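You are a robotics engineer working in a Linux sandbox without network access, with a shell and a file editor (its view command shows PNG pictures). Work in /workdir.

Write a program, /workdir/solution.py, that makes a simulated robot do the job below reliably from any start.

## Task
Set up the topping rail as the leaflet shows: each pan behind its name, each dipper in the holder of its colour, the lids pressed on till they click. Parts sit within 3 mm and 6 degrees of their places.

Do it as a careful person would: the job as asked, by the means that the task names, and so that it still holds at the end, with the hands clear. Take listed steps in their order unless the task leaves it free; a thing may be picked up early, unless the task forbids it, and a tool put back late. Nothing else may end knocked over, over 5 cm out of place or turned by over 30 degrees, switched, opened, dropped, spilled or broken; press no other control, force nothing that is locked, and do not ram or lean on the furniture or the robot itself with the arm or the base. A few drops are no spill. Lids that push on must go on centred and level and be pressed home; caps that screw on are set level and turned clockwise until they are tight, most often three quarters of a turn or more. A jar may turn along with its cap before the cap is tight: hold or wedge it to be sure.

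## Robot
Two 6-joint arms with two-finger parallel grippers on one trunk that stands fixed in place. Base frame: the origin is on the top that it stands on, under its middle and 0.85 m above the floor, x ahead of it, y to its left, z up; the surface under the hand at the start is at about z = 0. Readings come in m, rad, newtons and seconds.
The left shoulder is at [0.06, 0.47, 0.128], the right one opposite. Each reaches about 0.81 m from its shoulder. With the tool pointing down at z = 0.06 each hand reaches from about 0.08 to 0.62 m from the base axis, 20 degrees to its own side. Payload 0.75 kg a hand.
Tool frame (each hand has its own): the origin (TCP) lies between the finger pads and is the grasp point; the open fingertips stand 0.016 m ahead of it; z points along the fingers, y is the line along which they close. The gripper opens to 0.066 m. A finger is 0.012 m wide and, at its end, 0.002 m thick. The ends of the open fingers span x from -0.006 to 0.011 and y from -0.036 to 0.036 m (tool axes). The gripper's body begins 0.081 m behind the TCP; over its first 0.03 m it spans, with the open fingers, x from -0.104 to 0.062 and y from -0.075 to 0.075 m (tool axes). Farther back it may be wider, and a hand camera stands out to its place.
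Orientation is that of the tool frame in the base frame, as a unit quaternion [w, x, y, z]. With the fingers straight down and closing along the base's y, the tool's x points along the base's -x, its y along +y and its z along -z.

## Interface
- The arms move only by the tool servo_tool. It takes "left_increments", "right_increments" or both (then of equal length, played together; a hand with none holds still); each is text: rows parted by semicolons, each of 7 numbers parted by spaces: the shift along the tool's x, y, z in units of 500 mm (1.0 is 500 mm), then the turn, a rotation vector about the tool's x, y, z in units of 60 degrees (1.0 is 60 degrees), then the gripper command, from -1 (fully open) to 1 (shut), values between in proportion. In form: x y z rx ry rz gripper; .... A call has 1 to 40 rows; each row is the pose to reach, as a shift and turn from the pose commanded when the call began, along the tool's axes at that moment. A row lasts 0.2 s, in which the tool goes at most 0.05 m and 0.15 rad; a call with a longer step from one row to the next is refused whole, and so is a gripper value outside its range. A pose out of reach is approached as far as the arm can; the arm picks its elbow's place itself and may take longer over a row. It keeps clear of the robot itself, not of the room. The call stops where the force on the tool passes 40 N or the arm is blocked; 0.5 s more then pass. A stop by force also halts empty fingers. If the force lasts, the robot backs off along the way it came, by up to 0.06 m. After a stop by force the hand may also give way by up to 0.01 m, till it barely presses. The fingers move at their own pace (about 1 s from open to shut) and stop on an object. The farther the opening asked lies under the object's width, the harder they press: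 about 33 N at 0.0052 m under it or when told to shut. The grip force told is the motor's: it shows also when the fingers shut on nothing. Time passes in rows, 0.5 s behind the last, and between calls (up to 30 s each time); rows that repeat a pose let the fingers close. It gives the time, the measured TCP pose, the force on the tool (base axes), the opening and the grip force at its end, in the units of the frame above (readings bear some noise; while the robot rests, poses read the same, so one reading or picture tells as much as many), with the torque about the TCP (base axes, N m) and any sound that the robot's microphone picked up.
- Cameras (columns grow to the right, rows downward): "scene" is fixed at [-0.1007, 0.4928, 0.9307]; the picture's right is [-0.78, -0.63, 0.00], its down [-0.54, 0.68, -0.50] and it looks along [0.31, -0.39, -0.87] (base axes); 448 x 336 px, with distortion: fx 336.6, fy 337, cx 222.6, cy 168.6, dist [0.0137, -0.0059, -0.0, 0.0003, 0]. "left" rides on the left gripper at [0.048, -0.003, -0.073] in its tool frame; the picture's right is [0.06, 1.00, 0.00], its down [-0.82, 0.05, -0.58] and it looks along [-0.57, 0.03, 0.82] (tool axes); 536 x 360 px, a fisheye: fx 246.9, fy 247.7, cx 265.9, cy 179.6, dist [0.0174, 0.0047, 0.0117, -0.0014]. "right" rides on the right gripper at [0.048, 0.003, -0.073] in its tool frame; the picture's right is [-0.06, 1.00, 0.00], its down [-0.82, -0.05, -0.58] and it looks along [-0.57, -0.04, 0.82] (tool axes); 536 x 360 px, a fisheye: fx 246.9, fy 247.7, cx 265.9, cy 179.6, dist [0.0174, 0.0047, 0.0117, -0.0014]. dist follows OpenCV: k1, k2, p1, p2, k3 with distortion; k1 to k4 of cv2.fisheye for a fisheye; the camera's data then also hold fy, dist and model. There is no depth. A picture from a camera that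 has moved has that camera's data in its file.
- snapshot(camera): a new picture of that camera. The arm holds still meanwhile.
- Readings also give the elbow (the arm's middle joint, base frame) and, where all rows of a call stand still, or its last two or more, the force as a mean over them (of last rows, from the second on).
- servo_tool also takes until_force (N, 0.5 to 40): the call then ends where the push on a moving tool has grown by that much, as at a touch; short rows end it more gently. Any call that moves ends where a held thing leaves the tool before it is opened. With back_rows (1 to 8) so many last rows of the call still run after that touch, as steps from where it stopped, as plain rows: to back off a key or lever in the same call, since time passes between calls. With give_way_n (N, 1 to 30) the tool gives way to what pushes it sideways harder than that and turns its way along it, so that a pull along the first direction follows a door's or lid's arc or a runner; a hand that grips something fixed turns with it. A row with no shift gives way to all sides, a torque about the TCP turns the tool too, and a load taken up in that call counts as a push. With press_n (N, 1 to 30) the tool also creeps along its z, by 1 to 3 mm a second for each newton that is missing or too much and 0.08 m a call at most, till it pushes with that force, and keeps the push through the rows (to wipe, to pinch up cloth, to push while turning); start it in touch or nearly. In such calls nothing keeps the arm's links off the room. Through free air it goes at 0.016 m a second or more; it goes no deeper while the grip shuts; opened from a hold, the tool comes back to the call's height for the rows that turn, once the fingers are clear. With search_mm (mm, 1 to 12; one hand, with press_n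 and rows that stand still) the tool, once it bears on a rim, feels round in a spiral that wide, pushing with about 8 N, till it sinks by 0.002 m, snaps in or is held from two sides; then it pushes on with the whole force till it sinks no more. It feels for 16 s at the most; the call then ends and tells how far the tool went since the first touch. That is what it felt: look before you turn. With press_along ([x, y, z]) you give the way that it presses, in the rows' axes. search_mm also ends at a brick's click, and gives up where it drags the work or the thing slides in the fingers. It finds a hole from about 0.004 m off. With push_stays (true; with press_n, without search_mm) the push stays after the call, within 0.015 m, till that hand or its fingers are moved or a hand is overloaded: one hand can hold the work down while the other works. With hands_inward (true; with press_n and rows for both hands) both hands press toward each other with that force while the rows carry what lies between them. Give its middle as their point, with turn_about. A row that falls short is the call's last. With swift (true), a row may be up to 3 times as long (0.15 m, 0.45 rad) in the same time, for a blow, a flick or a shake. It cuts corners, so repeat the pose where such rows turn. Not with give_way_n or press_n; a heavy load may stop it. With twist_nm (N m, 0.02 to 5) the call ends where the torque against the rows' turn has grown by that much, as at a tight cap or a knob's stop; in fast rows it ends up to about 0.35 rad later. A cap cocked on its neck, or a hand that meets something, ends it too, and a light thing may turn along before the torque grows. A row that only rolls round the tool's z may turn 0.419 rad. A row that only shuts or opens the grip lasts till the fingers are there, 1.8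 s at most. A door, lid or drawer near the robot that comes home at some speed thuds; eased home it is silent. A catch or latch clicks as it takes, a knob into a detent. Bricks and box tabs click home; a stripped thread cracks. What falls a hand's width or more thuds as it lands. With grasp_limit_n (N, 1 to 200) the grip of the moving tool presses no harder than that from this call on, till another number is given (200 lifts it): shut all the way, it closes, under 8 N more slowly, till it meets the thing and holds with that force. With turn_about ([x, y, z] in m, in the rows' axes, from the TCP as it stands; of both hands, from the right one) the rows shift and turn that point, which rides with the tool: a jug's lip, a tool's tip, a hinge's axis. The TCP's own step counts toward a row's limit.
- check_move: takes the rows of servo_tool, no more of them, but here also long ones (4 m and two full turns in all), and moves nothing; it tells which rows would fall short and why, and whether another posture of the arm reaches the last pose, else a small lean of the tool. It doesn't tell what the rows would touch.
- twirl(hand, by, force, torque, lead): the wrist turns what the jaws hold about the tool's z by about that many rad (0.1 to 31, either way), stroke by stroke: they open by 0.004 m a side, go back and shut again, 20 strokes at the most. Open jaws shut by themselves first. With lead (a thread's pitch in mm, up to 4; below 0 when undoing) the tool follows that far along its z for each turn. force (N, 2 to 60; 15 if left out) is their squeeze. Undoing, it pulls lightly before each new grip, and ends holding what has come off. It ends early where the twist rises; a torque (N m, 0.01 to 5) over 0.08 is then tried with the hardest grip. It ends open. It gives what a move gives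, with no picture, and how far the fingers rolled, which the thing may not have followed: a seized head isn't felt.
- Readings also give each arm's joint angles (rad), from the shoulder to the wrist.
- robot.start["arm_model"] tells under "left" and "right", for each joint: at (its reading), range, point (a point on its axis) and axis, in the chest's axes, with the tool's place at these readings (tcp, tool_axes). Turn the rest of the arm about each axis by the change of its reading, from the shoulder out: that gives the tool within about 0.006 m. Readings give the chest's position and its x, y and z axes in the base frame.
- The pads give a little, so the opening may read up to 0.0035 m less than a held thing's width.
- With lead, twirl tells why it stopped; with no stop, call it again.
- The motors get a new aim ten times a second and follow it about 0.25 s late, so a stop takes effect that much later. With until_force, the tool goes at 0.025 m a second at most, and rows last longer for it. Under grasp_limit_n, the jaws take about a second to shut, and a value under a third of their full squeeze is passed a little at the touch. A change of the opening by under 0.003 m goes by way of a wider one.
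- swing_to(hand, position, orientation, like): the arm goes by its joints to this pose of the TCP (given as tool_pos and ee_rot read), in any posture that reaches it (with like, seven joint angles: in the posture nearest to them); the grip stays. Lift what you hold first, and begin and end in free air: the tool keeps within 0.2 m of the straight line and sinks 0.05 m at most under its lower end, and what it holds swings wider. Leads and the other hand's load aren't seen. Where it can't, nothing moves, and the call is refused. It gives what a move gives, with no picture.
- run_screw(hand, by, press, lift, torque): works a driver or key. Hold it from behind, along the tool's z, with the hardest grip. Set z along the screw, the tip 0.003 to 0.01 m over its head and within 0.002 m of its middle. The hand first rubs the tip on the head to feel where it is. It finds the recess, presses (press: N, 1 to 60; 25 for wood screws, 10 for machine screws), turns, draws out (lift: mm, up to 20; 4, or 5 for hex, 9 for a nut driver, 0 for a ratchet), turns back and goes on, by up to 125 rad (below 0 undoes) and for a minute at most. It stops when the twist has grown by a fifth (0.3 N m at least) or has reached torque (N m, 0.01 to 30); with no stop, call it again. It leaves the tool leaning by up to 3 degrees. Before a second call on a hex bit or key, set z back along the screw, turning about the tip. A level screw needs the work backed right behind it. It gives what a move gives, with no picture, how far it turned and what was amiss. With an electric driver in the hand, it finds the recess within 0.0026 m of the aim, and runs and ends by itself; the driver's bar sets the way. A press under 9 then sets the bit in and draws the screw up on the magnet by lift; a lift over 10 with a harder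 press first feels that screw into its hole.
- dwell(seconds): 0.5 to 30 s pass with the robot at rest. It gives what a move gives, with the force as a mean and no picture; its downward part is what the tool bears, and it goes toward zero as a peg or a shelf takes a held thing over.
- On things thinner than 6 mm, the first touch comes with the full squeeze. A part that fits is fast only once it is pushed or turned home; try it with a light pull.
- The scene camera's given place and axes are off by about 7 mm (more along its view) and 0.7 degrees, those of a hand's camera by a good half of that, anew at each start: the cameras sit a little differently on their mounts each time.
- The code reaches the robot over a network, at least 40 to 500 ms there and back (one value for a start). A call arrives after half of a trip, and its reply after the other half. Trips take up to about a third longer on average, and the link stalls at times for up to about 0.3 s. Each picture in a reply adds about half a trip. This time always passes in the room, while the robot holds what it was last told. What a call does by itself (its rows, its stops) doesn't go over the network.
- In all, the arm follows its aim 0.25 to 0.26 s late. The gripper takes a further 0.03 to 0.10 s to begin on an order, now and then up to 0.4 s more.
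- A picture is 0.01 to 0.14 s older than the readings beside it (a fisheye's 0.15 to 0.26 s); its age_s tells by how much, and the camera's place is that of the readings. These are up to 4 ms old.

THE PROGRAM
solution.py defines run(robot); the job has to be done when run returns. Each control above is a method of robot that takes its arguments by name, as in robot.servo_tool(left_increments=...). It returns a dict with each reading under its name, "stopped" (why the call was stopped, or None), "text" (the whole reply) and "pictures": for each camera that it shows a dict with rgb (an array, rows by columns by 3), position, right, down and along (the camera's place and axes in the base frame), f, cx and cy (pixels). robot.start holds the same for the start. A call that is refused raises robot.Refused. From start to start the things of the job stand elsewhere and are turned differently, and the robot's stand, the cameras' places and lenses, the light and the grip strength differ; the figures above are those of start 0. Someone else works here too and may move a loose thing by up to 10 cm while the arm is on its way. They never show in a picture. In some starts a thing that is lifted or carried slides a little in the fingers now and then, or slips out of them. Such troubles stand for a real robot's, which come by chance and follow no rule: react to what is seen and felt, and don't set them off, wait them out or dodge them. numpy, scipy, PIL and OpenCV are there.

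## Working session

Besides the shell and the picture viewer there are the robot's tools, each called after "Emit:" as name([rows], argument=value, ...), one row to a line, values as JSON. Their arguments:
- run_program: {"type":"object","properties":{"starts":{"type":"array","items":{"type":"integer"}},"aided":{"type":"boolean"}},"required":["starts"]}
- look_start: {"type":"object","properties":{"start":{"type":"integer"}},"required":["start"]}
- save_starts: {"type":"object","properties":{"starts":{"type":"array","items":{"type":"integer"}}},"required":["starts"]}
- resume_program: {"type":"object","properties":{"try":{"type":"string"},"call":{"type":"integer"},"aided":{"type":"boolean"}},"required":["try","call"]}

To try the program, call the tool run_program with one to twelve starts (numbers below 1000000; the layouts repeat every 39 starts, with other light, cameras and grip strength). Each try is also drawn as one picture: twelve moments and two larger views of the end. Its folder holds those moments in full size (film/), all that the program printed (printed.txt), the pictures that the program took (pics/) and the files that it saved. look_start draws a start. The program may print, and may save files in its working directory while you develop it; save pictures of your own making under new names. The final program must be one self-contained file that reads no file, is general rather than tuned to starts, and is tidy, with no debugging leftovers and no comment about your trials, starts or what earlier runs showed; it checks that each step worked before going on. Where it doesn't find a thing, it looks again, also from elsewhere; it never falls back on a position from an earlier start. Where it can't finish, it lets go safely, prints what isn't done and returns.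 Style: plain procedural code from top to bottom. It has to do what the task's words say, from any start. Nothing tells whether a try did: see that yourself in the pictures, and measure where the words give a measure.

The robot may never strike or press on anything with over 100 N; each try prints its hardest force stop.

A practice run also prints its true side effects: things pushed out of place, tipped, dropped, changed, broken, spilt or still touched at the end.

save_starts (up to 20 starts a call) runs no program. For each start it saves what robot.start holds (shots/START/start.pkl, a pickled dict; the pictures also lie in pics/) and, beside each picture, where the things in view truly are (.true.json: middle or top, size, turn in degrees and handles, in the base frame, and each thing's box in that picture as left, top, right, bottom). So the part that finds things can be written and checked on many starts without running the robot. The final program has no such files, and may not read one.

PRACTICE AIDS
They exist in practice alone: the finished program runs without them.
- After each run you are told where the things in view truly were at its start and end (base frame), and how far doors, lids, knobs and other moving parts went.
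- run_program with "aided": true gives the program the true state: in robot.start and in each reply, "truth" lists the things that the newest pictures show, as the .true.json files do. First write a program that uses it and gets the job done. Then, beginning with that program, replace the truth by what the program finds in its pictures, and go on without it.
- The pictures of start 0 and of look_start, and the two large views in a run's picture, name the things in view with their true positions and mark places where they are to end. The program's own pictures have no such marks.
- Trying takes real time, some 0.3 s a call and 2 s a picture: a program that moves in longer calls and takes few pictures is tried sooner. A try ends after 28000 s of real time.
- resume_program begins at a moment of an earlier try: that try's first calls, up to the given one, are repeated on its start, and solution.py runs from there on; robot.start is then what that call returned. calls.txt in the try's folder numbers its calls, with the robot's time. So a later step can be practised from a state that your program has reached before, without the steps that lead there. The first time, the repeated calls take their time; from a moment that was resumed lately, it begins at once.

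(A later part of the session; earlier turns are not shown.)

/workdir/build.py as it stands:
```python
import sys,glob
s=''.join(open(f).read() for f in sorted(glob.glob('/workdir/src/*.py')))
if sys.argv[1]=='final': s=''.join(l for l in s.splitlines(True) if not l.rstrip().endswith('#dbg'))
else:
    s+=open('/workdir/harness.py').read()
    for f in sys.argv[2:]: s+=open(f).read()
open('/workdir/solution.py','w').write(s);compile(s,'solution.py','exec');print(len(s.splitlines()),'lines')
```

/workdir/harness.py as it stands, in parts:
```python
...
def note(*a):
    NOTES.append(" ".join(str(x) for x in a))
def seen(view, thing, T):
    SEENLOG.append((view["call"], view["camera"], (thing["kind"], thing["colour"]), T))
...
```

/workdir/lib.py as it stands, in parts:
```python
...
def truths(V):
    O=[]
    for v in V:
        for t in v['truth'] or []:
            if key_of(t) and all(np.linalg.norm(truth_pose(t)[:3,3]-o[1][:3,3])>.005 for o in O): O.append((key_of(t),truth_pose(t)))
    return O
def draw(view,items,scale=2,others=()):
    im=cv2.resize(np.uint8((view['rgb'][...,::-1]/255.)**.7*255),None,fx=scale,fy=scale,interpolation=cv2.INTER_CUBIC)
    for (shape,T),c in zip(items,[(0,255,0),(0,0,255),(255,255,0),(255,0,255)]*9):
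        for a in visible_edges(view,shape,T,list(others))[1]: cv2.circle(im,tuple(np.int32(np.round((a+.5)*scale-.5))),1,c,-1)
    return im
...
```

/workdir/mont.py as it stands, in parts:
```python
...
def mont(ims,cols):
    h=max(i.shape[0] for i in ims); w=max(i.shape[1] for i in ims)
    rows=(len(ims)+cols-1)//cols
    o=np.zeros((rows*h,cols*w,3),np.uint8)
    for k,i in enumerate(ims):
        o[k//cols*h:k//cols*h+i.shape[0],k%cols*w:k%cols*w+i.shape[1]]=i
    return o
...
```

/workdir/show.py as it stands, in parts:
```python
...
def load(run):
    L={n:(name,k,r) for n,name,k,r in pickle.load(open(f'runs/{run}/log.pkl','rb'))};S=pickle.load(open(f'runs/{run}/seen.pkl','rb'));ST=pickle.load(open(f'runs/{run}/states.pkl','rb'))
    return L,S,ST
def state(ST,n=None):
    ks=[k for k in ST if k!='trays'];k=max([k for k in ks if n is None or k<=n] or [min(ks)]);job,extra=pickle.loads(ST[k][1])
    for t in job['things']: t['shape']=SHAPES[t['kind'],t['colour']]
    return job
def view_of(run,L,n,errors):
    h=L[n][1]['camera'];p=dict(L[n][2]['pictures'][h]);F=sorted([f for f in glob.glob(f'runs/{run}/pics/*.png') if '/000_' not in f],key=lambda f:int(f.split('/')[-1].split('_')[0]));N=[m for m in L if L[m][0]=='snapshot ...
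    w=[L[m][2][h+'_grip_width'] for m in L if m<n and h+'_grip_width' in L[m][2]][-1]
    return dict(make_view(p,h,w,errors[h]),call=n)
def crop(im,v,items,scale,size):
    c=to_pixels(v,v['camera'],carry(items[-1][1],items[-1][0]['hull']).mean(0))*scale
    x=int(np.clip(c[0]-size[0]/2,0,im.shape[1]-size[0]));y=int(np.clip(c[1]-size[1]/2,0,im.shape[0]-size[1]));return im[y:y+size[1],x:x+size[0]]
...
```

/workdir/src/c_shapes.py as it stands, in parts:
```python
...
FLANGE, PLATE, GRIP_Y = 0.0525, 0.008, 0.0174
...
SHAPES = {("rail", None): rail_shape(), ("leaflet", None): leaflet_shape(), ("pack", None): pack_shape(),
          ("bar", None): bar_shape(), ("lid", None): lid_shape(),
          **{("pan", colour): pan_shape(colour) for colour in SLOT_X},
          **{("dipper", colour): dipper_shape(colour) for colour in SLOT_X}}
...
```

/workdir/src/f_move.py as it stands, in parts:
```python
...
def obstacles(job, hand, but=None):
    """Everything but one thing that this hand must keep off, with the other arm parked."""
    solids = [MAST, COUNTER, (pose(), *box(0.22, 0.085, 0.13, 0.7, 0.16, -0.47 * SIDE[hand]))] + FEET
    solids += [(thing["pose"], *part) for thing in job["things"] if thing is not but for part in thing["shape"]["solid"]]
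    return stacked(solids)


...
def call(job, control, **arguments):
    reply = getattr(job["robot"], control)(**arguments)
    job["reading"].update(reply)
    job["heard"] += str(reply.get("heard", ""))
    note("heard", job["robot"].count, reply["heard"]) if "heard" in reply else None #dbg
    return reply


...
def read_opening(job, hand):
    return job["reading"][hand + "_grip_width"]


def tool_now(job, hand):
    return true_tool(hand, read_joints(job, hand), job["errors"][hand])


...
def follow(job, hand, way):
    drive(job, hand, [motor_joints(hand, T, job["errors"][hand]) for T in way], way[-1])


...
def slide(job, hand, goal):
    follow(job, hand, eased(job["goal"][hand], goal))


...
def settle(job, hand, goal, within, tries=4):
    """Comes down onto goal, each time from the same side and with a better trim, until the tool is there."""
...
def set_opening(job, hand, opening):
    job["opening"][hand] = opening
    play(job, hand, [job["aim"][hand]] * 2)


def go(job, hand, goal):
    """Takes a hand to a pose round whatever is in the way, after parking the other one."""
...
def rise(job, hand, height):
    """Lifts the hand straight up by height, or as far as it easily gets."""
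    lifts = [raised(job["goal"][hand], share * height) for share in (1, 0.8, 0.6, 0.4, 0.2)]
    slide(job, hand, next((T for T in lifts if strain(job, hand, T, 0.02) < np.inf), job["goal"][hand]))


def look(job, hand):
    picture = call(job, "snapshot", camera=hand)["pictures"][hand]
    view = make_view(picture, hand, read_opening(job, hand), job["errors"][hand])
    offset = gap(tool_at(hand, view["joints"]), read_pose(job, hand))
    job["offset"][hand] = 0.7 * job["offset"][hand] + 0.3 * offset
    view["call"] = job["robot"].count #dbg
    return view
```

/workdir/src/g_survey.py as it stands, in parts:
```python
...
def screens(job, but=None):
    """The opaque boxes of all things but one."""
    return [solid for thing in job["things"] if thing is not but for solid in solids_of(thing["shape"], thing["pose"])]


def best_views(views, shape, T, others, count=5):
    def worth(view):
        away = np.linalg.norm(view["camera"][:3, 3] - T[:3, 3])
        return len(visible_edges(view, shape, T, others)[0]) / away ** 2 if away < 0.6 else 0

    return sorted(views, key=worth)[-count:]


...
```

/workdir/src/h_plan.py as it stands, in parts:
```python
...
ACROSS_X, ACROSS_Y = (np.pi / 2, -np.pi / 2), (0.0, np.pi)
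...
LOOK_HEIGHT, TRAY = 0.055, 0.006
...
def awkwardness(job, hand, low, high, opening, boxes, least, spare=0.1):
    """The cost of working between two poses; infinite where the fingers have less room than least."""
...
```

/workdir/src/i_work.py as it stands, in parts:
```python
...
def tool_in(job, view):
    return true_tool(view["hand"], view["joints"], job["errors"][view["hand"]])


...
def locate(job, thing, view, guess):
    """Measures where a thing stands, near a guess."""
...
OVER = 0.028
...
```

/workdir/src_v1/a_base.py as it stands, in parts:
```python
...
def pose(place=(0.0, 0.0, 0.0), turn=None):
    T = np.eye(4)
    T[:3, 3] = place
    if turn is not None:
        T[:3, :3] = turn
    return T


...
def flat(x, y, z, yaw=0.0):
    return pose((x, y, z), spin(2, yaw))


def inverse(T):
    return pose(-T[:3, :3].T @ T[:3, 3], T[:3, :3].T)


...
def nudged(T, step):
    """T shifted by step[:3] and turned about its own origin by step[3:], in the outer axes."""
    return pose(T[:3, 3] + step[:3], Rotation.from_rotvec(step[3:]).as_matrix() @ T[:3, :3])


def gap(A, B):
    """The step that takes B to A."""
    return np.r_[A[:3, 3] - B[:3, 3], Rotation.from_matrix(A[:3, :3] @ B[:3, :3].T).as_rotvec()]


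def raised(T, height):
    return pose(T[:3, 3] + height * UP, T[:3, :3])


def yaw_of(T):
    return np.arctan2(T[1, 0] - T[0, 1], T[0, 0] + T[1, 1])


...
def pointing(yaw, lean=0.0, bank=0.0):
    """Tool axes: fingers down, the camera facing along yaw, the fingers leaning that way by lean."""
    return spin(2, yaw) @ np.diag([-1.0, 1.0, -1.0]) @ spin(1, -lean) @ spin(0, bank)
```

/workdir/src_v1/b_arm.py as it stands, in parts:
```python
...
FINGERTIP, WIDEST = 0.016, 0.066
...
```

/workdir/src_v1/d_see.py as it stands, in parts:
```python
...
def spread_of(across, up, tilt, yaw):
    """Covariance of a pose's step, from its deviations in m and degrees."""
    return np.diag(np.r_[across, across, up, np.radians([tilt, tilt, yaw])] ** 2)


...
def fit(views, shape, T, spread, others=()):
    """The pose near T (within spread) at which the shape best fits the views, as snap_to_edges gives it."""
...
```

View /workdir/v/a.png

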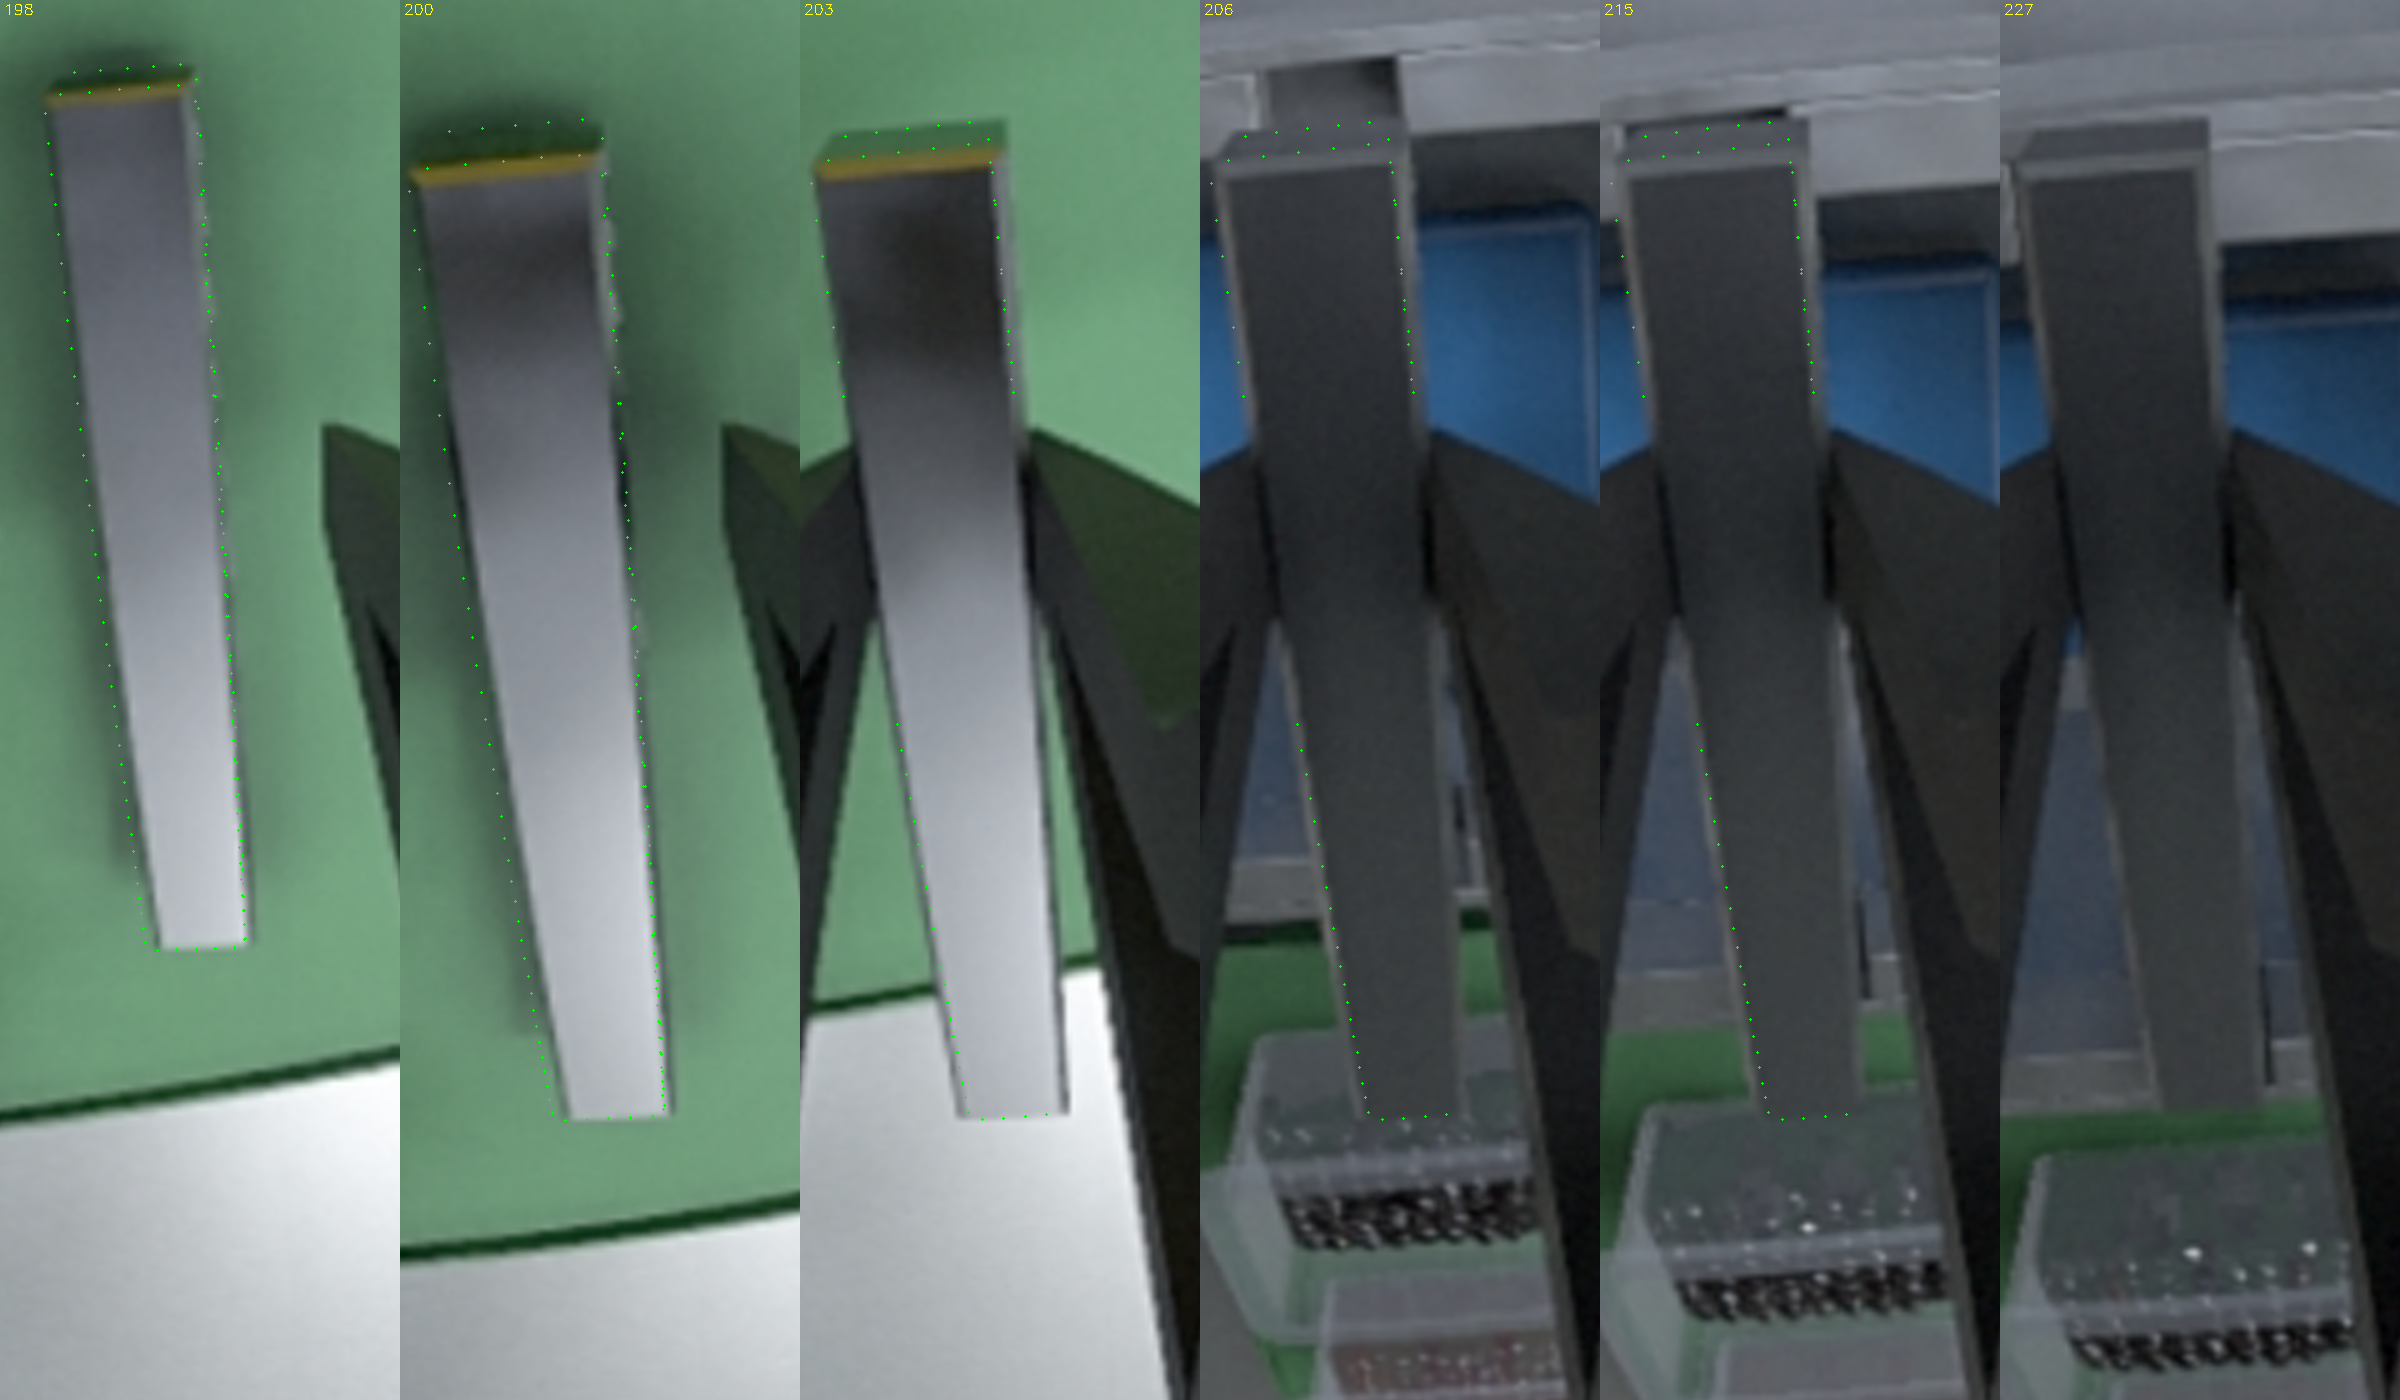

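```bash
cd /workdir && grep -vE "^cal|^  went|settle" runs/015_start74/notes.txt | cut -c1-160 | head -150 | awk '!/cand/ || $NF>0.45' | tail -110; cat plantest.py
```

```text
  cand pack None [323.2 266.4   6.5] 95 0.65 0.68
  cand pack None [320.3 297.4   4.7] -84 0.62 0.75
  cand pack None [152.7  80.1  -0.4] 140 0.61 0.68
  cand pack None [128.8  99.8  -0.9] 140 0.58 0.71
found pack None [321.2 288.    6.4] 96 tilt 0.2
found pack None [140.6  90.2  -0.3] -39 tilt 0.1
  cand lid None [ 303.7 -351.2    7. ] 90 1.10 0.91
  cand lid None [ 461.1 -221.3    6.5] -90 1.05 0.85
  cand lid None [ 461.  -343.4    7. ] 90 0.96 0.81
  cand lid None [ 269.6 -352.3    6.8] 92 0.61 0.49
  cand lid None [ 474.1 -181.1    1.9] -89 0.52 0.46
found lid None [ 303.7 -351.2    7. ] 90 tilt 0.3
found lid None [ 461.1 -221.3    6.5] -90 tilt 0.5
found lid None [ 461.  -343.4    7. ] 90 tilt 0.2
  cand dipper black [ 313.7 -169.2    5.6] -89 1.07 0.89
  cand dipper black [ 341.6 -149.7    9.6] 139 0.77 0.58
found dipper black [ 313.7 -169.2    5.6] -89 tilt 0.3
  cand dipper yellow [ 375.2 -168.     6.2] -91 1.19 0.87
  cand dipper yellow [ 408.9 -157.9    6.5] 123 0.85 0.63
  cand dipper yellow [ 408.8 -181.3    4.3] 48 0.79 0.56
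  cand dipper yellow [ 605.1 -664.6    2.8] 146 0.65 0.66
  cand dipper yellow [ 606.9 -466.5    4.1] 21 0.62 0.58
  cand dipper yellow [ 647.1 -692.9    4. ] 103 0.56 0.64
  cand dipper yellow [ 572.8 -660.     4.1] 41 0.53 0.47
found dipper yellow [ 375.2 -168.     6.2] -91 tilt 0.1
  cand dipper red [ 251.4 -169.2    5.8] -91 1.15 0.86
  cand dipper red [ 281.9 -155.8    5.5] 136 0.83 0.61
  cand dipper red [ 283.2 -179.5    4.5] 63 0.81 0.56
found dipper red [ 251.4 -169.2    5.8] -91 tilt 0.3
  cand bar None [ 346.5 -514.3    0.2] 55 0.90 0.89
  cand bar None [ 465.5 -306.8    1.1] 90 0.75 0.56
  cand bar None [512.7 -46.3  -0.4] 178 0.73 0.77
  cand bar None [ 306.6 -315.5   -0.3] 90 0.73 0.61
  cand bar None [563.6 -50.6  -6.9] 1 0.73 0.66
  cand bar None [ 466.6 -257.5    1.1] -90 0.70 0.61
  cand bar None [ 307.6 -389.9    3.9] 90 0.67 0.61
  cand bar None [ 467.7 -185.     0. ] 90 0.67 0.69
  cand bar None [ 132.6 -396.3    7.1] 43 0.66 0.48
  cand bar None [151.8 107.5   8.4] 51 0.65 0.59
  cand bar None [ 76.6 372.5   1.2] 88 0.64 0.52
  cand bar None [  6.7 387.9   4.8] 55 0.61 0.48
  cand bar None [177.  457.3  -4.3] -173 0.60 0.49
found bar None [ 346.5 -514.3    0.2] 55 tilt 0.4
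way left 4 0.3
tour no free way for the left hand
search rail [np.float64(0.84), np.float64(0.6), np.float64(0.41)] [ 0.1 -0.1 -0.2  0.3 -0.5 -0.8]
  cand bar None [ 345.9 -513.7    1.6] 55 0.93 0.86
  cand bar None [ 466.7 -306.3    1.2] 90 0.76 0.64
  cand bar None [512.7 -46.5  -0.4] 178 0.74 0.74
  cand bar None [ 306.8 -315.6   -0.7] 90 0.73 0.62
  cand bar None [ 466.2 -380.2    1.8] 90 0.72 0.59
  cand bar None [ 465.3 -258.3    4.6] 91 0.71 0.63
  cand bar None [ 467.3 -185.1    0.5] 90 0.68 0.70
  cand bar None [147.5 108.8  -9.2] 51 0.68 0.76
  cand bar None [ 308.2 -389.8    2.9] 89 0.66 0.66
  cand bar None [ 118.8 -395.2    1.7] 44 0.64 0.55
  cand bar None [ 77.4 373.7  -0.6] 89 0.62 0.52
  cand bar None [179.2 448.2  -5.2] 5 0.61 0.49
search rail [np.float64(0.85), np.float64(0.61), np.float64(0.64)] [-0.1 -0.   0.2 -1.8 -0.5  1. ]
  cand bar None [ 346.  -513.7    1.4] -125 0.93 0.85
  cand bar None [ 468.2 -306.4    0.6] -90 0.75 0.69
  cand bar None [564.5 -50.2  -7.5] 1 0.75 0.64
  cand bar None [513.1 -46.5  -1.4] 178 0.74 0.75
  cand bar None [ 307.3 -315.2   11.6] 90 0.73 0.61
  cand bar None [ 466.4 -380.3    1.8] 90 0.73 0.62
  cand bar None [ 700.  -543.9    2. ] -180 0.72 0.82
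  cand bar None [ 465.5 -258.2    4.8] 91 0.71 0.64
  cand bar None [ 468.7 -185.3   -0.5] -90 0.70 0.73
  cand bar None [147.4 108.9  -9.4] -129 0.69 0.76
  cand bar None [ 655.7 -708.4   12. ] 57 0.68 0.67
  cand bar None [ 308.2 -390.5    5.8] -90 0.67 0.65
  cand bar None [ 118.6 -395.     1.8] 44 0.63 0.54
  cand bar None [ 78.5 373.1   0.9] 89 0.62 0.51
  cand bar None [ 691.5 -514.     0.1] 14 0.62 0.78
found bar None [ 700.  -543.9    2. ] -180 tilt 0.4
cap [-0.6  1.8]
cap [ 1.  -0.3]
plan pack [1.  inf 1.  1.1]
MOVE pack left call 151 [321.2 288.    6.4] to [-62.6  27.3   6. ] tool [-41.8   0.   26.3] [ 0.3 -0.  -1. ]
locate pack 155 0.87 [ 0.4  0.   0.3 -1.5  0.4  1.2] [321.7 288.    6.7]
locate pack 158 0.86 [ 0.4  0.2  0.3 -0.9  0.9  0.2] [321.7 288.1   6.7]
  down [ 0.5  0.4 -0.3  1.1  0.9 -0.6]
locate pack 160 0.86 [ 0.2 -0.  -0.  -4.4 -2.4 -0.6] [321.9 288.1   6.7]
shut 0.0532 33.2
hold pack 163 0.82 0.82 [ 0.2 -0.1 -0.1  0.9  1.  -1.4]
hold pack 165 0.81 0.82 [-0.2  0.1  0.1 -0.1 -6.5  1.3]
rail 165 0.85 [ 0.1 -0.   0.5  0.9  1.3  0.7]
line up 0 [ -0.3   1.5 -82.4   5.7   8.6   2. ]
hold pack 169 0.84 0.84 [-0.1 -0.  -0.1  0.9 -1.  -2.4]
rail 169 0.83 [ 0.1 -0.1  0.5 -1.4 -0.8 -1.1]
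line up 1 [-0.5  0.3  0.4 -0.9  0.8 -3. ]
  down [-0.1  0.1 -1.1  0.6  2.5 -2.4] [0.9, 0.9, 6.3]
rail 174 0.85 [-0.1 -0.   0.4  0.4  2.2  1.1]
rail 178 0.88 [ 0.  -0.1  0.4  0.3  0.3  0.6]
rail 181 0.84 [ 0.   0.3 -0.4  0.4  0.6 -0.3]
rail 183 0.84 [-0.2  0.1 -0.3  1.   1.6  1. ]
RESULT pack 183 4 0.92 [ 0.2  0.6 -0.1  0.   0.1 10.6] 0.92 [ 0.2  0.6 -0.2  7.3  6.1 10.6]
plan pack [1.1]
MOVE pack right call 183 [140.6  90.2  -0.3] to [62.6 27.3  6. ] tool [41.8  0.  26.3] [-0.3  0.  -1. ]
locate pack 189 0.89 [-0.1 -0.1 -0.1  0.9  0.2  2.1] [140.6  90.   -0.4]
locate pack 192 0.87 [ 0.4 -0.4 -0.1  0.7 -1.1  3.7] [141.   89.8  -0.4]
  down [ 0.2 -0.9 -1.5  0.8 -0.5 -1.8]
locate pack 194 0.86 [ 0.1 -0.1 -0.   2.4  1.7 -2.3] [141.   89.7  -0.4]
shut 0.0532 33.2
hold pack 197 0.82 0.83 [ 0.4  0.1 -0.3 -0.3  4.8  0.7]
hold pack 199 0.81 0.83 [-0.2 -0.2 -0.1  1.7 -3.4 -2.4]
rail 199 0.82 [ 0.   0.2  0.3 -0.6  0.9 -0.9]
line up 0 [ -2.2  -0.4 -80.2 -18.1   8.4  -0. ]
hold pack 204 0.81 0.83 [-0.1  0.1 -0.2 -0.7 -2.1  2.8]
rail 204 0.83 [ 0.2  0.3  0.6  0.7 -0.8  2.6]
from lib import *
import json,lib
lib.VERB=False
WAYS=[]
lib.note=lambda *a:WAYS.append('%.2f'%a[3]) if a[0]=='way' else None
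def layout(n):
    things=[];trays=np.zeros((len(MAP_X)+2*MARGIN,len(MAP_Y)+2*MARGIN),bool)
    X,Y=np.meshgrid(MAP_X,MAP_Y,indexing='ij')
    for f in glob.glob(f'shots/{n}/pics/*.true.json'):
        for t in json.load(open(f))['things']:
            k=key_of(t)
            if 'topping tray' in t['name']:
                P=carry(inverse(flat(*t['centre'],np.radians(t['yaw']))),np.stack([X,Y,0*X],-1))
                trays[MARGIN:-MARGIN,MARGIN:-MARGIN]|=(abs(P[...,0])<.135)&(abs(P[...,1])<.155)
            if k is None: continue
            T=truth_pose(t)
            if k[0]=='dipper': k=('dipper',list(SLOT_X)[(n+sum(o['kind']=='dipper' for o in things))%3])
            if all(np.linalg.norm(T[:2,3]-o['pose'][:2,3])>.005 for o in things): things.append(new_thing(*k,T))
    job={'errors':{h:np.zeros(17) for h in HANDS},'things':things,'held':{h:None for h in HANDS},'trays':trays}
    job['rail']=[t for t in things if t['kind']=='rail'][0]
    if not any(t['kind']=='leaflet' for t in things):
        x=max([.53]+[carry(t['pose'],t['shape']['hull'])[:,0].max()+.03 for t in things if -.15<t['pose'][1,3]<.28])
        things.append(new_thing('leaflet',None,flat(x,.07,0,-np.pi/2)))
    return job
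PL={'pack':[(None,flat(s*PACK_X,WELL_Y,FLOOR)) for s in (-1,1)],'bar':[(None,flat(s*POCKET_X,WELL_Y,POCKET_FLOOR)) for s in (-1,1)],
 'pan':[(c,flat(x,WELL_Y,RIM-.051)) for c,x in SLOT_X.items()],'lid':[(None,flat(x,WELL_Y,RIM+.002-.006)) for x in SLOT_X.values()],'dipper':[(c,flat(x,HOLDER_Y,LEDGE)) for c,x in SLOT_X.items()]}
if __name__=='__main__':
  for n in eval(sys.argv[1]):
    job=layout(n);out=[];t0=time.time();at=dict(PARKED)
    for kind in PL:
        todo=[t for t in job['things'] if t['kind']==kind];places=[{'colour':c,'pose':T} for c,T in PL[kind]]
        s=kind+':'
        for _ in range(7):
            if not todo: break
            try: t,g,place,T=plan_move(job,todo,places)
            except Trouble as e: s+=' FAIL';break
            h=g['hand'];boxes=obstacles(job,h);a=raised(t['pose']@g['tool'],LOOK_HEIGHT)
            w1=find_way(job,h,at[h],a,boxes,open_for(kind,g))
            boxes=obstacles(job,h,t)
            if place: T=job['rail']['pose']@T;b=waiting_pose(job,kind,release_pose(kind,T,g['tool'],g['width']+HANDLING[kind]['loose'],boxes))
            else: b=raised(T@g['tool'],LOOK_HEIGHT)
            w2=find_way(job,h,a,b,boxes,g['width'],carry(inverse(g['tool']),t['shape']['hull']))
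            at=dict(PARKED);at[h]=b;t['pose']=T
            w3=find_way(job,h,b,PARKED[h],obstacles(job,h),g['width']+.01)
            s+=' %s%d'%(h[0],round(np.degrees(np.arccos(-g['tool'][2,2]))))+''.join(' NOWAY%d'%k for k,w in enumerate((w1,w2,w3)) if w is None)
            if place: todo=[o for o in todo if o is not t];places=[p for p in places if p is not place]
            else: s+='>(%d,%d)'%(T[0,3]*100,T[1,3]*100)
        out.append(s)
    print(n,' | '.join(out),'%.0fs'%(time.time()-t0),WAYS,flush=True);WAYS.clear()
```

```bash
cd /workdir && export OMP_NUM_THREADS=1 OPENBLAS_NUM_THREADS=1 && python3 - <<'E'
from show import *
run='015_start74'
L,S,ST=load(run);job=state(ST,160);ims=[]
T=flat(.5127,-.0463,0,np.radians(178));B=SHAPES['bar',None]
lf=[t for t in job['things'] if t['kind']=='leaflet'][0];print(lf['pose'][:3,3],np.degrees(yaw_of(lf['pose'])))
V=[view_of(run,L,n,job['errors']) for n in L if L[n][0]=='snapshot' and n<151]
for v in best_views(V,B,T,screens(job),6):
    ims.append(crop(draw(v,[(B,T),(lf['shape'],lf['pose'])],3),v,[(B,T)],3,(600,450)))
cv2.imwrite('v/a.png',mont(ims,3))
for k,T in truths([L[n][2] for n in L if 'truth' in L[n][2]][:60]): print(k,T[:3,3]*1e3,round(np.degrees(yaw_of(T))))
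E
```

```text
[0.56 0.1  0.  ] -88.94529605785344
('rail', None) [343.  32.   0.] -87
('pan', 'black') [433. 295.   6.] -82
('dipper', None) [ 312. -166.    6.] -90
('pan', 'yellow') [249. 429.   6.] 139
('dipper', None) [ 374. -166.    6.] -90
('pan', 'red') [420. 425.   6.] -83
('dipper', None) [ 250. -167.    6.] -90
('pack', None) [317.69 290.98   6.  ] -84
('bar', None) [510. -42.   0.] 178
('pack', None) [137.67  91.89   0.  ] -39
('bar', None) [ 346. -512.    0.] 55
('lid', None) [ 460. -218.    6.] -90
('lid', None) [ 461. -340.    6.] -90
('lid', None) [ 303. -349.    6.] -90
('leaflet', None) [552.51 106.32   0.  ] -89
```

View /workdir/v/a.png

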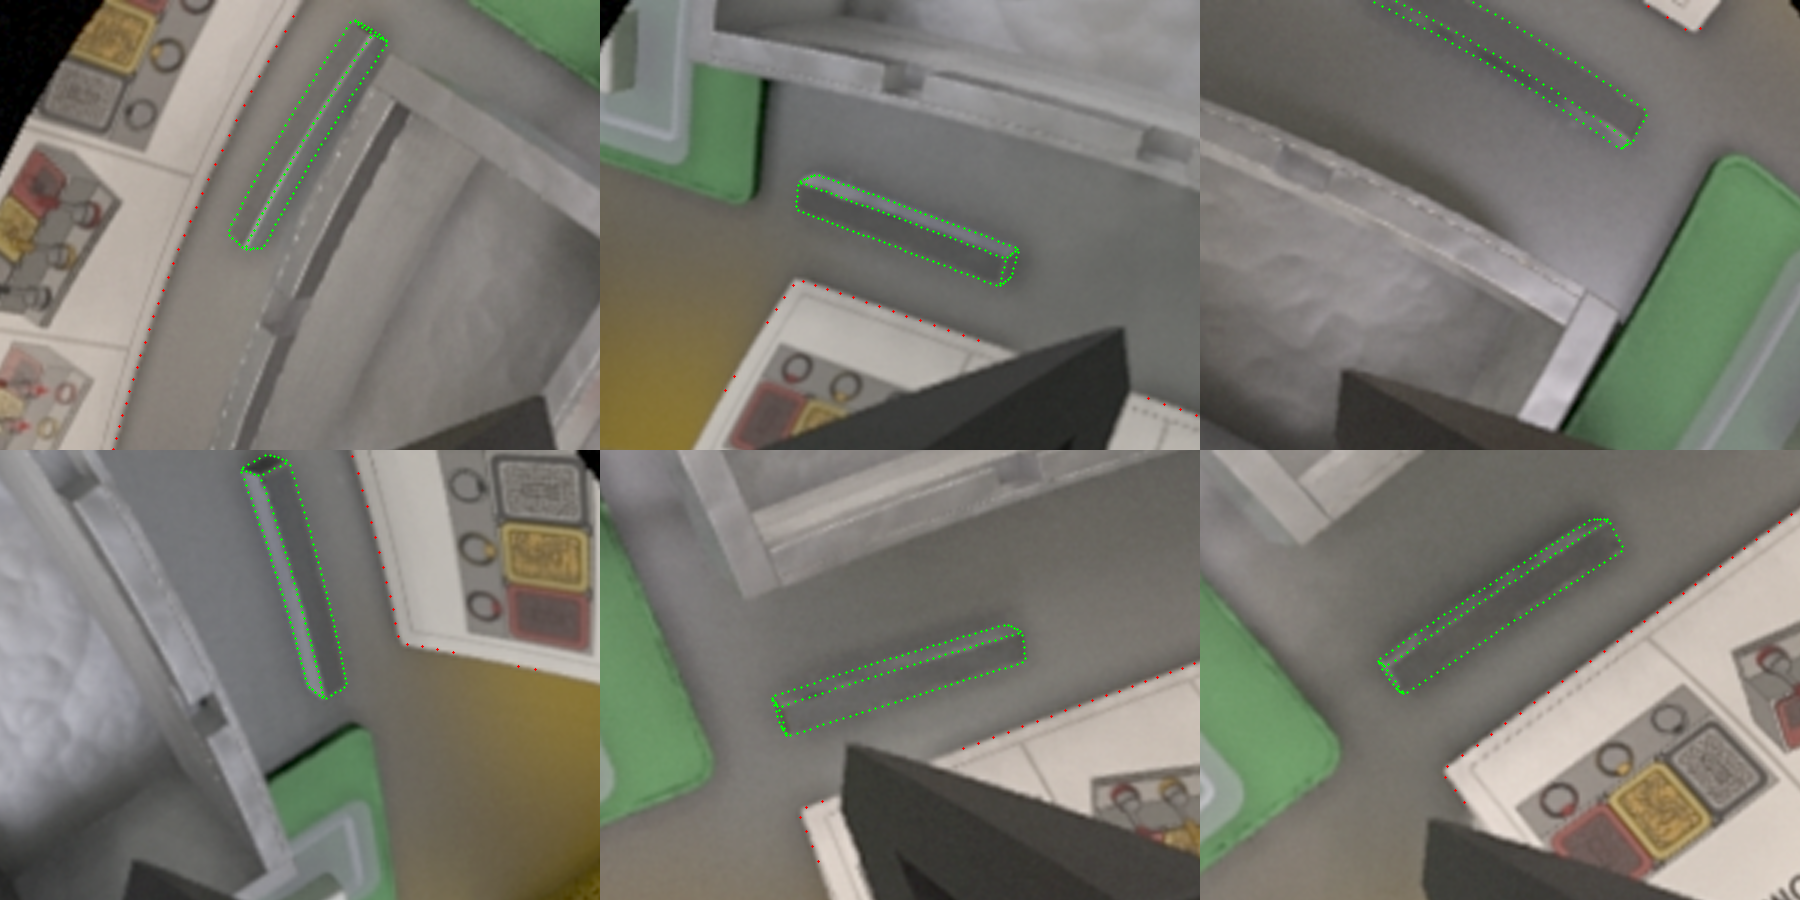

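```bash
cd /workdir && cat x1.py; cat > x2.py <<'E'

RESUME=("015_start%s"%os.environ.get("S","XX"),0)
def resumed(job,extra):
    pans=[t for t in job["things"] if t["kind"]=="pan"]
    for pan,(d,lean) in zip(pans,((0.012,0),(0.007,0),(0.012,-20))):
        hand="left";best=None
        for yaw in ACROSS_X:
            tool=pose((0,0,FLANGE-d),pointing(yaw,np.radians(lean)))@pose((-0.0025,0,-FINGERTIP))
            c=awkwardness(job,hand,raised(pan["pose"]@tool,.02),raised(pan["pose"]@tool,.08),.04,obstacles(job,hand,pan),0.0)
            if best is None or c<best[0]: best=(c,tool)
        tool=best[1];note("PAN",pan["colour"],d,lean,best[0])
        try:
            go(job,hand,raised(pan["pose"]@tool,LOOK_HEIGHT));set_opening(job,hand,0.04)
            locate(job,pan,look(job,hand),pan["pose"])
            settle(job,hand,raised(pan["pose"]@tool,OVER),0.001)
            locate(job,pan,look(job,hand),pan["pose"])
            slide(job,hand,pan["pose"]@tool);note("down",gap(job["goal"][hand],tool_now(job,hand))*1e3)
            look(job,hand)
            set_opening(job,hand,0.066);note("spread",read_opening(job,hand),job["reading"][hand+"_finger_force"])
            look(job,hand)
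            pan.update(in_hand=inverse(tool),grip={"name":(0,),"width":.05});job["held"][hand]=pan;low=job["goal"][hand]
            def measure(tag):
                v=look(job,hand);tl=tool_in(job,v)
                T,_,sh=fit([v],pan["shape"],tl@inverse(tool),spread_of(.002,.003,3,2),screens(job,pan));seen(v,pan,T)
                note(tag,v["call"],"%.2f"%sh,gap(T,tl@inverse(tool))*1e3,"z %.1f"%(T[2,3]*1e3),read_opening(job,hand),job["reading"][hand+"_finger_force"],job["reading"][hand+"_force"])
            slide(job,hand,raised(low,0.03));measure("lifted")
            if job["reading"][hand+"_finger_force"] and read_opening(job,hand)<.064:
                slide(job,hand,raised(low,0.075))
                for k in range(2):
                    follow(job,hand,[nudged(raised(low,.075),np.array([x,y,0,0,0,0])) for x,y in ((-.03,0),(-.06,0),(-.06,-.03),(-.06,-.06),(-.03,-.03),(0,0),(0,0))])
                measure("moved")
                call(job,"dwell",seconds=30);measure("waited")
            slide(job,hand,low);job["held"][hand]=None;set_opening(job,hand,0.04)
            slide(job,hand,raised(low,LOOK_HEIGHT));locate(job,pan,look(job,hand),pan["pose"])
        except Trouble as t:
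            note("TROUBLE",t);job["held"][hand]=None;set_opening(job,hand,0.04);rise(job,hand,.06)
    r=job["robot"].check_move(left_increments="0 0 0.02 0 0 0 0;0 0 0.9 0 0 0 0;0 -0.9 0 0 0 0 0;0 0 0 0 0 0 0");note({k:v for k,v in r.items() if k not in("truth",)})
    r=job["robot"].check_move(left_increments="0 0 -0.02 0 0 0 0");note({k:v for k,v in r.items() if k not in("truth",)})
E
sed -i 's/^RESUME=.*/RESUME=("015_start58",346)/' x2.py && python3 build.py dev x2.py; ls runs | tail -3; grep -c . runs/015_start58/calls.txt; python3 -c "
import pickle
for s in (41,46,58): print([(k,v[0]) for k,v in pickle.load(open(f'runs/015_start{s}/states.pkl','rb')).items() if k!='trays'][10:22])"
```

```text
RESUME=("011_start4",360)
def resumed(job,place):
    out=[]
    def trials(hand,T,tag):
        follow(job,hand,way_through(hand,[polar(job,hand,job["goal"][hand]),polar(job,hand,T)]));q=motor_joints(hand,T,job["errors"][hand])
        d=motor_joints(hand,raised(T,.012),job["errors"][hand])-q
        d=np.where(d<0,-1,1)*np.maximum(abs(d),[.014,.05,.035,.016,.025,.016])
        for name,prof in (("fast",[1,1,0]),("mid",[1,1,.66,.33,0,0]),("ease",[1,1,.7,.45,.27,.14,.05,0,0]),("big",[2,2,1.5,1,.6,.3,.1,0,0]),("dither",[.6,.6,-.5,-.5,.4,.4,-.32,-.32,.24,.24,-.16,-.16,.08,.08,0,0])):
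            for k in range(6):
                play(job,hand,[tool_at(hand,q+a*d) for a in prof])
                r=joints_at(hand,read_pose(job,hand));v=look(job,hand)
                out.append((tag,name,hand,q,d,r,v["joints"],job["reading"][hand+"_force"]))
    try:
        hand="left";thing=job["held"][hand]
        go(job,hand,raised(job["rail"]["pose"]@place@inverse(thing["in_hand"]),.08))
        trials(hand,raised(job["rail"]["pose"]@place@inverse(thing["in_hand"]),.08),"far")
        go(job,"right",PARKED["right"]);job["goal"]["left"]=PARKED["left"]
        trials("right",pose((.36,-.3,.27),pointing(1.)),"right")
    finally: pickle.dump(out,open("x.pkl","wb"))
1727 lines
015_start60
015_start67
015_start74
655
[(270, 'take'), (285, 'set_in'), (292, 'lined'), (305, 'take'), (327, 'take'), (342, 'set_in'), (350, 'lined'), (363, 'take'), (375, 'set_in'), (381, 'trouble'), (391, 'take'), (405, 'trouble')]
[(213, 'take'), (227, 'set_in'), (235, 'lined'), (249, 'take'), (263, 'set_in'), (271, 'trouble'), (281, 'take'), (294, 'set_in'), (301, 'trouble'), (310, 'take'), (320, 'trouble'), (330, 'take')]
[(238, 'lined'), (254, 'lined'), (268, 'take'), (288, 'trouble'), (291, 'take'), (302, 'set_in'), (316, 'lined'), (333, 'lined'), (346, 'take'), (359, 'set_in'), (380, 'lined'), (396, 'trouble')]
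```

Emit:
resume_program(try="015_start58", call=346, aided=true)

```text
start 58: the program ran to its end; ended at 1038 s after 69 calls; force stops 0; side effects: none; picture: runs/016_start58/film.png
truly, at the start (base frame, m): topping rail middle [0.324, 0.013, 0.043], turned 178.0 degrees; tapioca pan middle [0.44, 0.265, 0.033], turned -89.0 degrees; dipper middle [0.271, -0.183, 0.064], turned -102.0 degrees; mango jelly pan middle [0.286, 0.407, 0.033], turned -93.0 degrees; dipper middle [0.331, -0.196, 0.064], turned -102.0 degrees; red bean pan middle [0.441, 0.395, 0.033], turned -90.0 degrees; dipper middle [0.21, -0.171, 0.064], turned -102.0 degrees; ice pack middle [0.325, 0.271, 0.017], turned -91.0 degrees; support bar middle [0.614, -0.222, 0.007], turned 30.0 degrees; ice pack middle [0.072, 0.159, 0.011], turned -77.0 degrees; support bar middle [0.217, -0.271, 0.013], turned 64.0 degrees; pan lid middle [0.402, -0.266, 0.02], turned -102.0 degrees; pan lid middle [0.377, -0.385, 0.02], turned -102.0 degrees; pan lid middle [0.221, -0.36, 0.02], turned -102.0 degrees; right topping tray middle [0.306, -0.296, 0.005], turned -102.0 degrees; left topping tray middle [0.36, 0.336, 0.005], turned -91.0 degrees
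truly, at the end (base frame, m): topping rail middle [0.324, 0.014, 0.043], turned 178.0 degrees; tapioca pan middle [0.442, 0.266, 0.033], turned -89.0 degrees; dipper middle [0.271, -0.183, 0.064], turned -102.0 degrees; mango jelly pan middle [0.289, 0.408, 0.033], turned -93.0 degrees; dipper middle [0.331, -0.196, 0.064], turned -102.0 degrees; red bean pan middle [0.441, 0.394, 0.033], turned -90.0 degrees; dipper middle [0.21, -0.171, 0.064], turned -102.0 degrees; ice pack middle [0.382, -0.016, 0.017], turned 177.0 degrees; support bar middle [0.368, -0.015, 0.078], turned 178.0 degrees; ice pack middle [0.26, -0.012, 0.017], turned 177.0 degrees; support bar middle [0.278, -0.013, 0.078], turned -2.0 degrees; pan lid middle [0.402, -0.266, 0.02], turned -102.0 degrees; pan lid middle [0.377, -0.385, 0.02], turned -102.0 degrees; pan lid middle [0.221, -0.36, 0.02], turned -102.0 degrees; left topping tray middle [0.36, 0.336, 0.005], turned -91.0 degrees; water pitcher middle [0.599, 0.594, 0.15], turned -111.0 degrees
truly, parts that move: middle bench drawer slides from 0 (shut) to 340 (open) mm: 0 at the start, 0 to 0 on the way, 0 at the end; coffee scale power key slides from 0 (shut) to 2 (open) mm: -0 at the start, -0 to -0 on the way, -0 at the end
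```

```bash
cd /workdir && cut -c1-900 runs/016_start58/notes.txt | grep -v settle
```

```text
PAN black 0.012 0 0.0
locate pan 352 0.83 [ 0.3 -0.3  0.3 -1.5 -1.9  2.4] [433.5 269.2   4.9]
locate pan 356 0.80 [ 0.1 -0.3  0.2 -1.7  1.2  2. ] [433.6 268.9   5.1]
down [-0.1  0.8  0.4  4.3  2.8  4. ]
spread 0.0523 0.1
lifted 362 0.71 [  0.1   0.2   1.2 -16.5  -2.3   1.6] z 38.9 0.0523 0.2 [1.2, -1.3, -9.3]
moved 366 0.73 [  0.8   0.2   0.6 -10.2 -16.7   5.2] z 81.1 0.0524 0.0 [-12.1, 6.9, -6.2]
waited 368 0.78 [  0.2   0.3   0.5 -12.1  -4.    3.4] z 81.5 0.0527 0.0 [-1.9, 1.8, -2.7]
locate pan 372 0.82 [ 2.4  1.1  0.3 -2.1  0.7  0.3] [436.  270.    5.4]
PAN yellow 0.007 0 0.0
locate pan 375 0.80 [ 0.3 -0.4  0.2 -1.6  1.9  3.1] [278.4 409.8   5.3]
locate pan 380 0.76 [-0.1  0.   0.3  0.7  0.9  2.6] [278.3 409.9   5.5]
down [ 1.5  0.8  0.1  4.7 -3.1 -1.3]
spread 0.0573 0.1
lifted 386 0.70 [  1.9   0.4   0.9  13.2  -2.9 -11. ] z 38.0 0.0573 0.2 [1.0, -1.1, -9.7]
moved 390 0.70 [ 1.9  0.2  0.8 10.7 -3.6 -8.2] z 81.8 0.0574 0.0 [-8.1, 1.8, -4.4]
waited 392 0.70 [  2.1   0.2   0.5  10.8 -11.   -2.8] z 83.6 0.0576 0.0 [-0.2, 0.2, -2.1]
locate pan 396 0.79 [ 3.5  0.5  0.1 -1.9  1.4 -4. ] [281.7 410.4   5.6]
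PAN red 0.012 -20 0.07688426678809646
locate pan 399 0.86 [ 0.6 -0.9  0.7 -0.6  2.6  5.2] [433.9 399.2   4.9]
locate pan 403 0.83 [-0.1  0.1  0.2  0.1 -2.5 -4.3] [433.7 399.3   5. ]
down [ 1.   1.2 -0.6 -1.9 -3.7 -2.1]
spread 0.0497 0.1
lifted 409 0.86 [ 0.2 -0.4 -0.2 -4.8  1.7  5.6] z 38.4 0.0497 0.0 [2.9, -0.7, -10.0]
locate pan 413 0.86 [ 0.5 -1.6 -0.   0.2  0.7  1.1] [434.2 397.7   5. ]
{'stopped': None, 'text': 'left hand would fall short: row 2, 3, 4 (row 2: joint 2 at its end (1 is at the shoulder); short by 0.03 m and 0.0 rad; another posture of the arm reaches the last pose)', 'left hand would fall short': 'row 2, 3, 4 (row 2: joint 2 at its end (1 is at the shoulder); short by 0.03 m and 0.0 rad; another posture of the arm reaches the last pose)', 'pictures': {}}
{'stopped': None, 'text': 'every row is in reach', 'every row is in reach': '', 'pictures': {}}
calls 415 cpu 3.1362203330000002
```

```bash
cd /workdir
export OMP_NUM_THREADS=1 OPENBLAS_NUM_THREADS=1 && python3 - <<'E'
from show import *
ims=[]
for run,n in (('015_start40',203),('015_start41',372),('016_start58',362),('015_start67',178)):
    L,S,ST=load(run);job=state(load(run.replace('016','015'))[2]);v=view_of(run,L,n,job['errors'])
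    im=draw(v,[],2);im=np.uint8((im/255.)**.6*255);m=cv2.resize(v['clear'],None,fx=2,fy=2,interpolation=cv2.INTER_NEAREST)
    cs,_=cv2.findContours(np.uint8(m<.5),cv2.RETR_LIST,cv2.CHAIN_APPROX_NONE);cv2.drawContours(im,cs,-1,(0,0,255),1)
    if n==362: im=np.where((draw(v,[(SHAPES[k],T) for c,_,k,T in S if c==n],2)!=draw(v,[],2)).any(2)[...,None],np.uint8([0,255,0]),im)
    ims.append(im[:,86:986])
cv2.imwrite('v/a.png',mont(ims,2))
E
```

```text
(no output)
```

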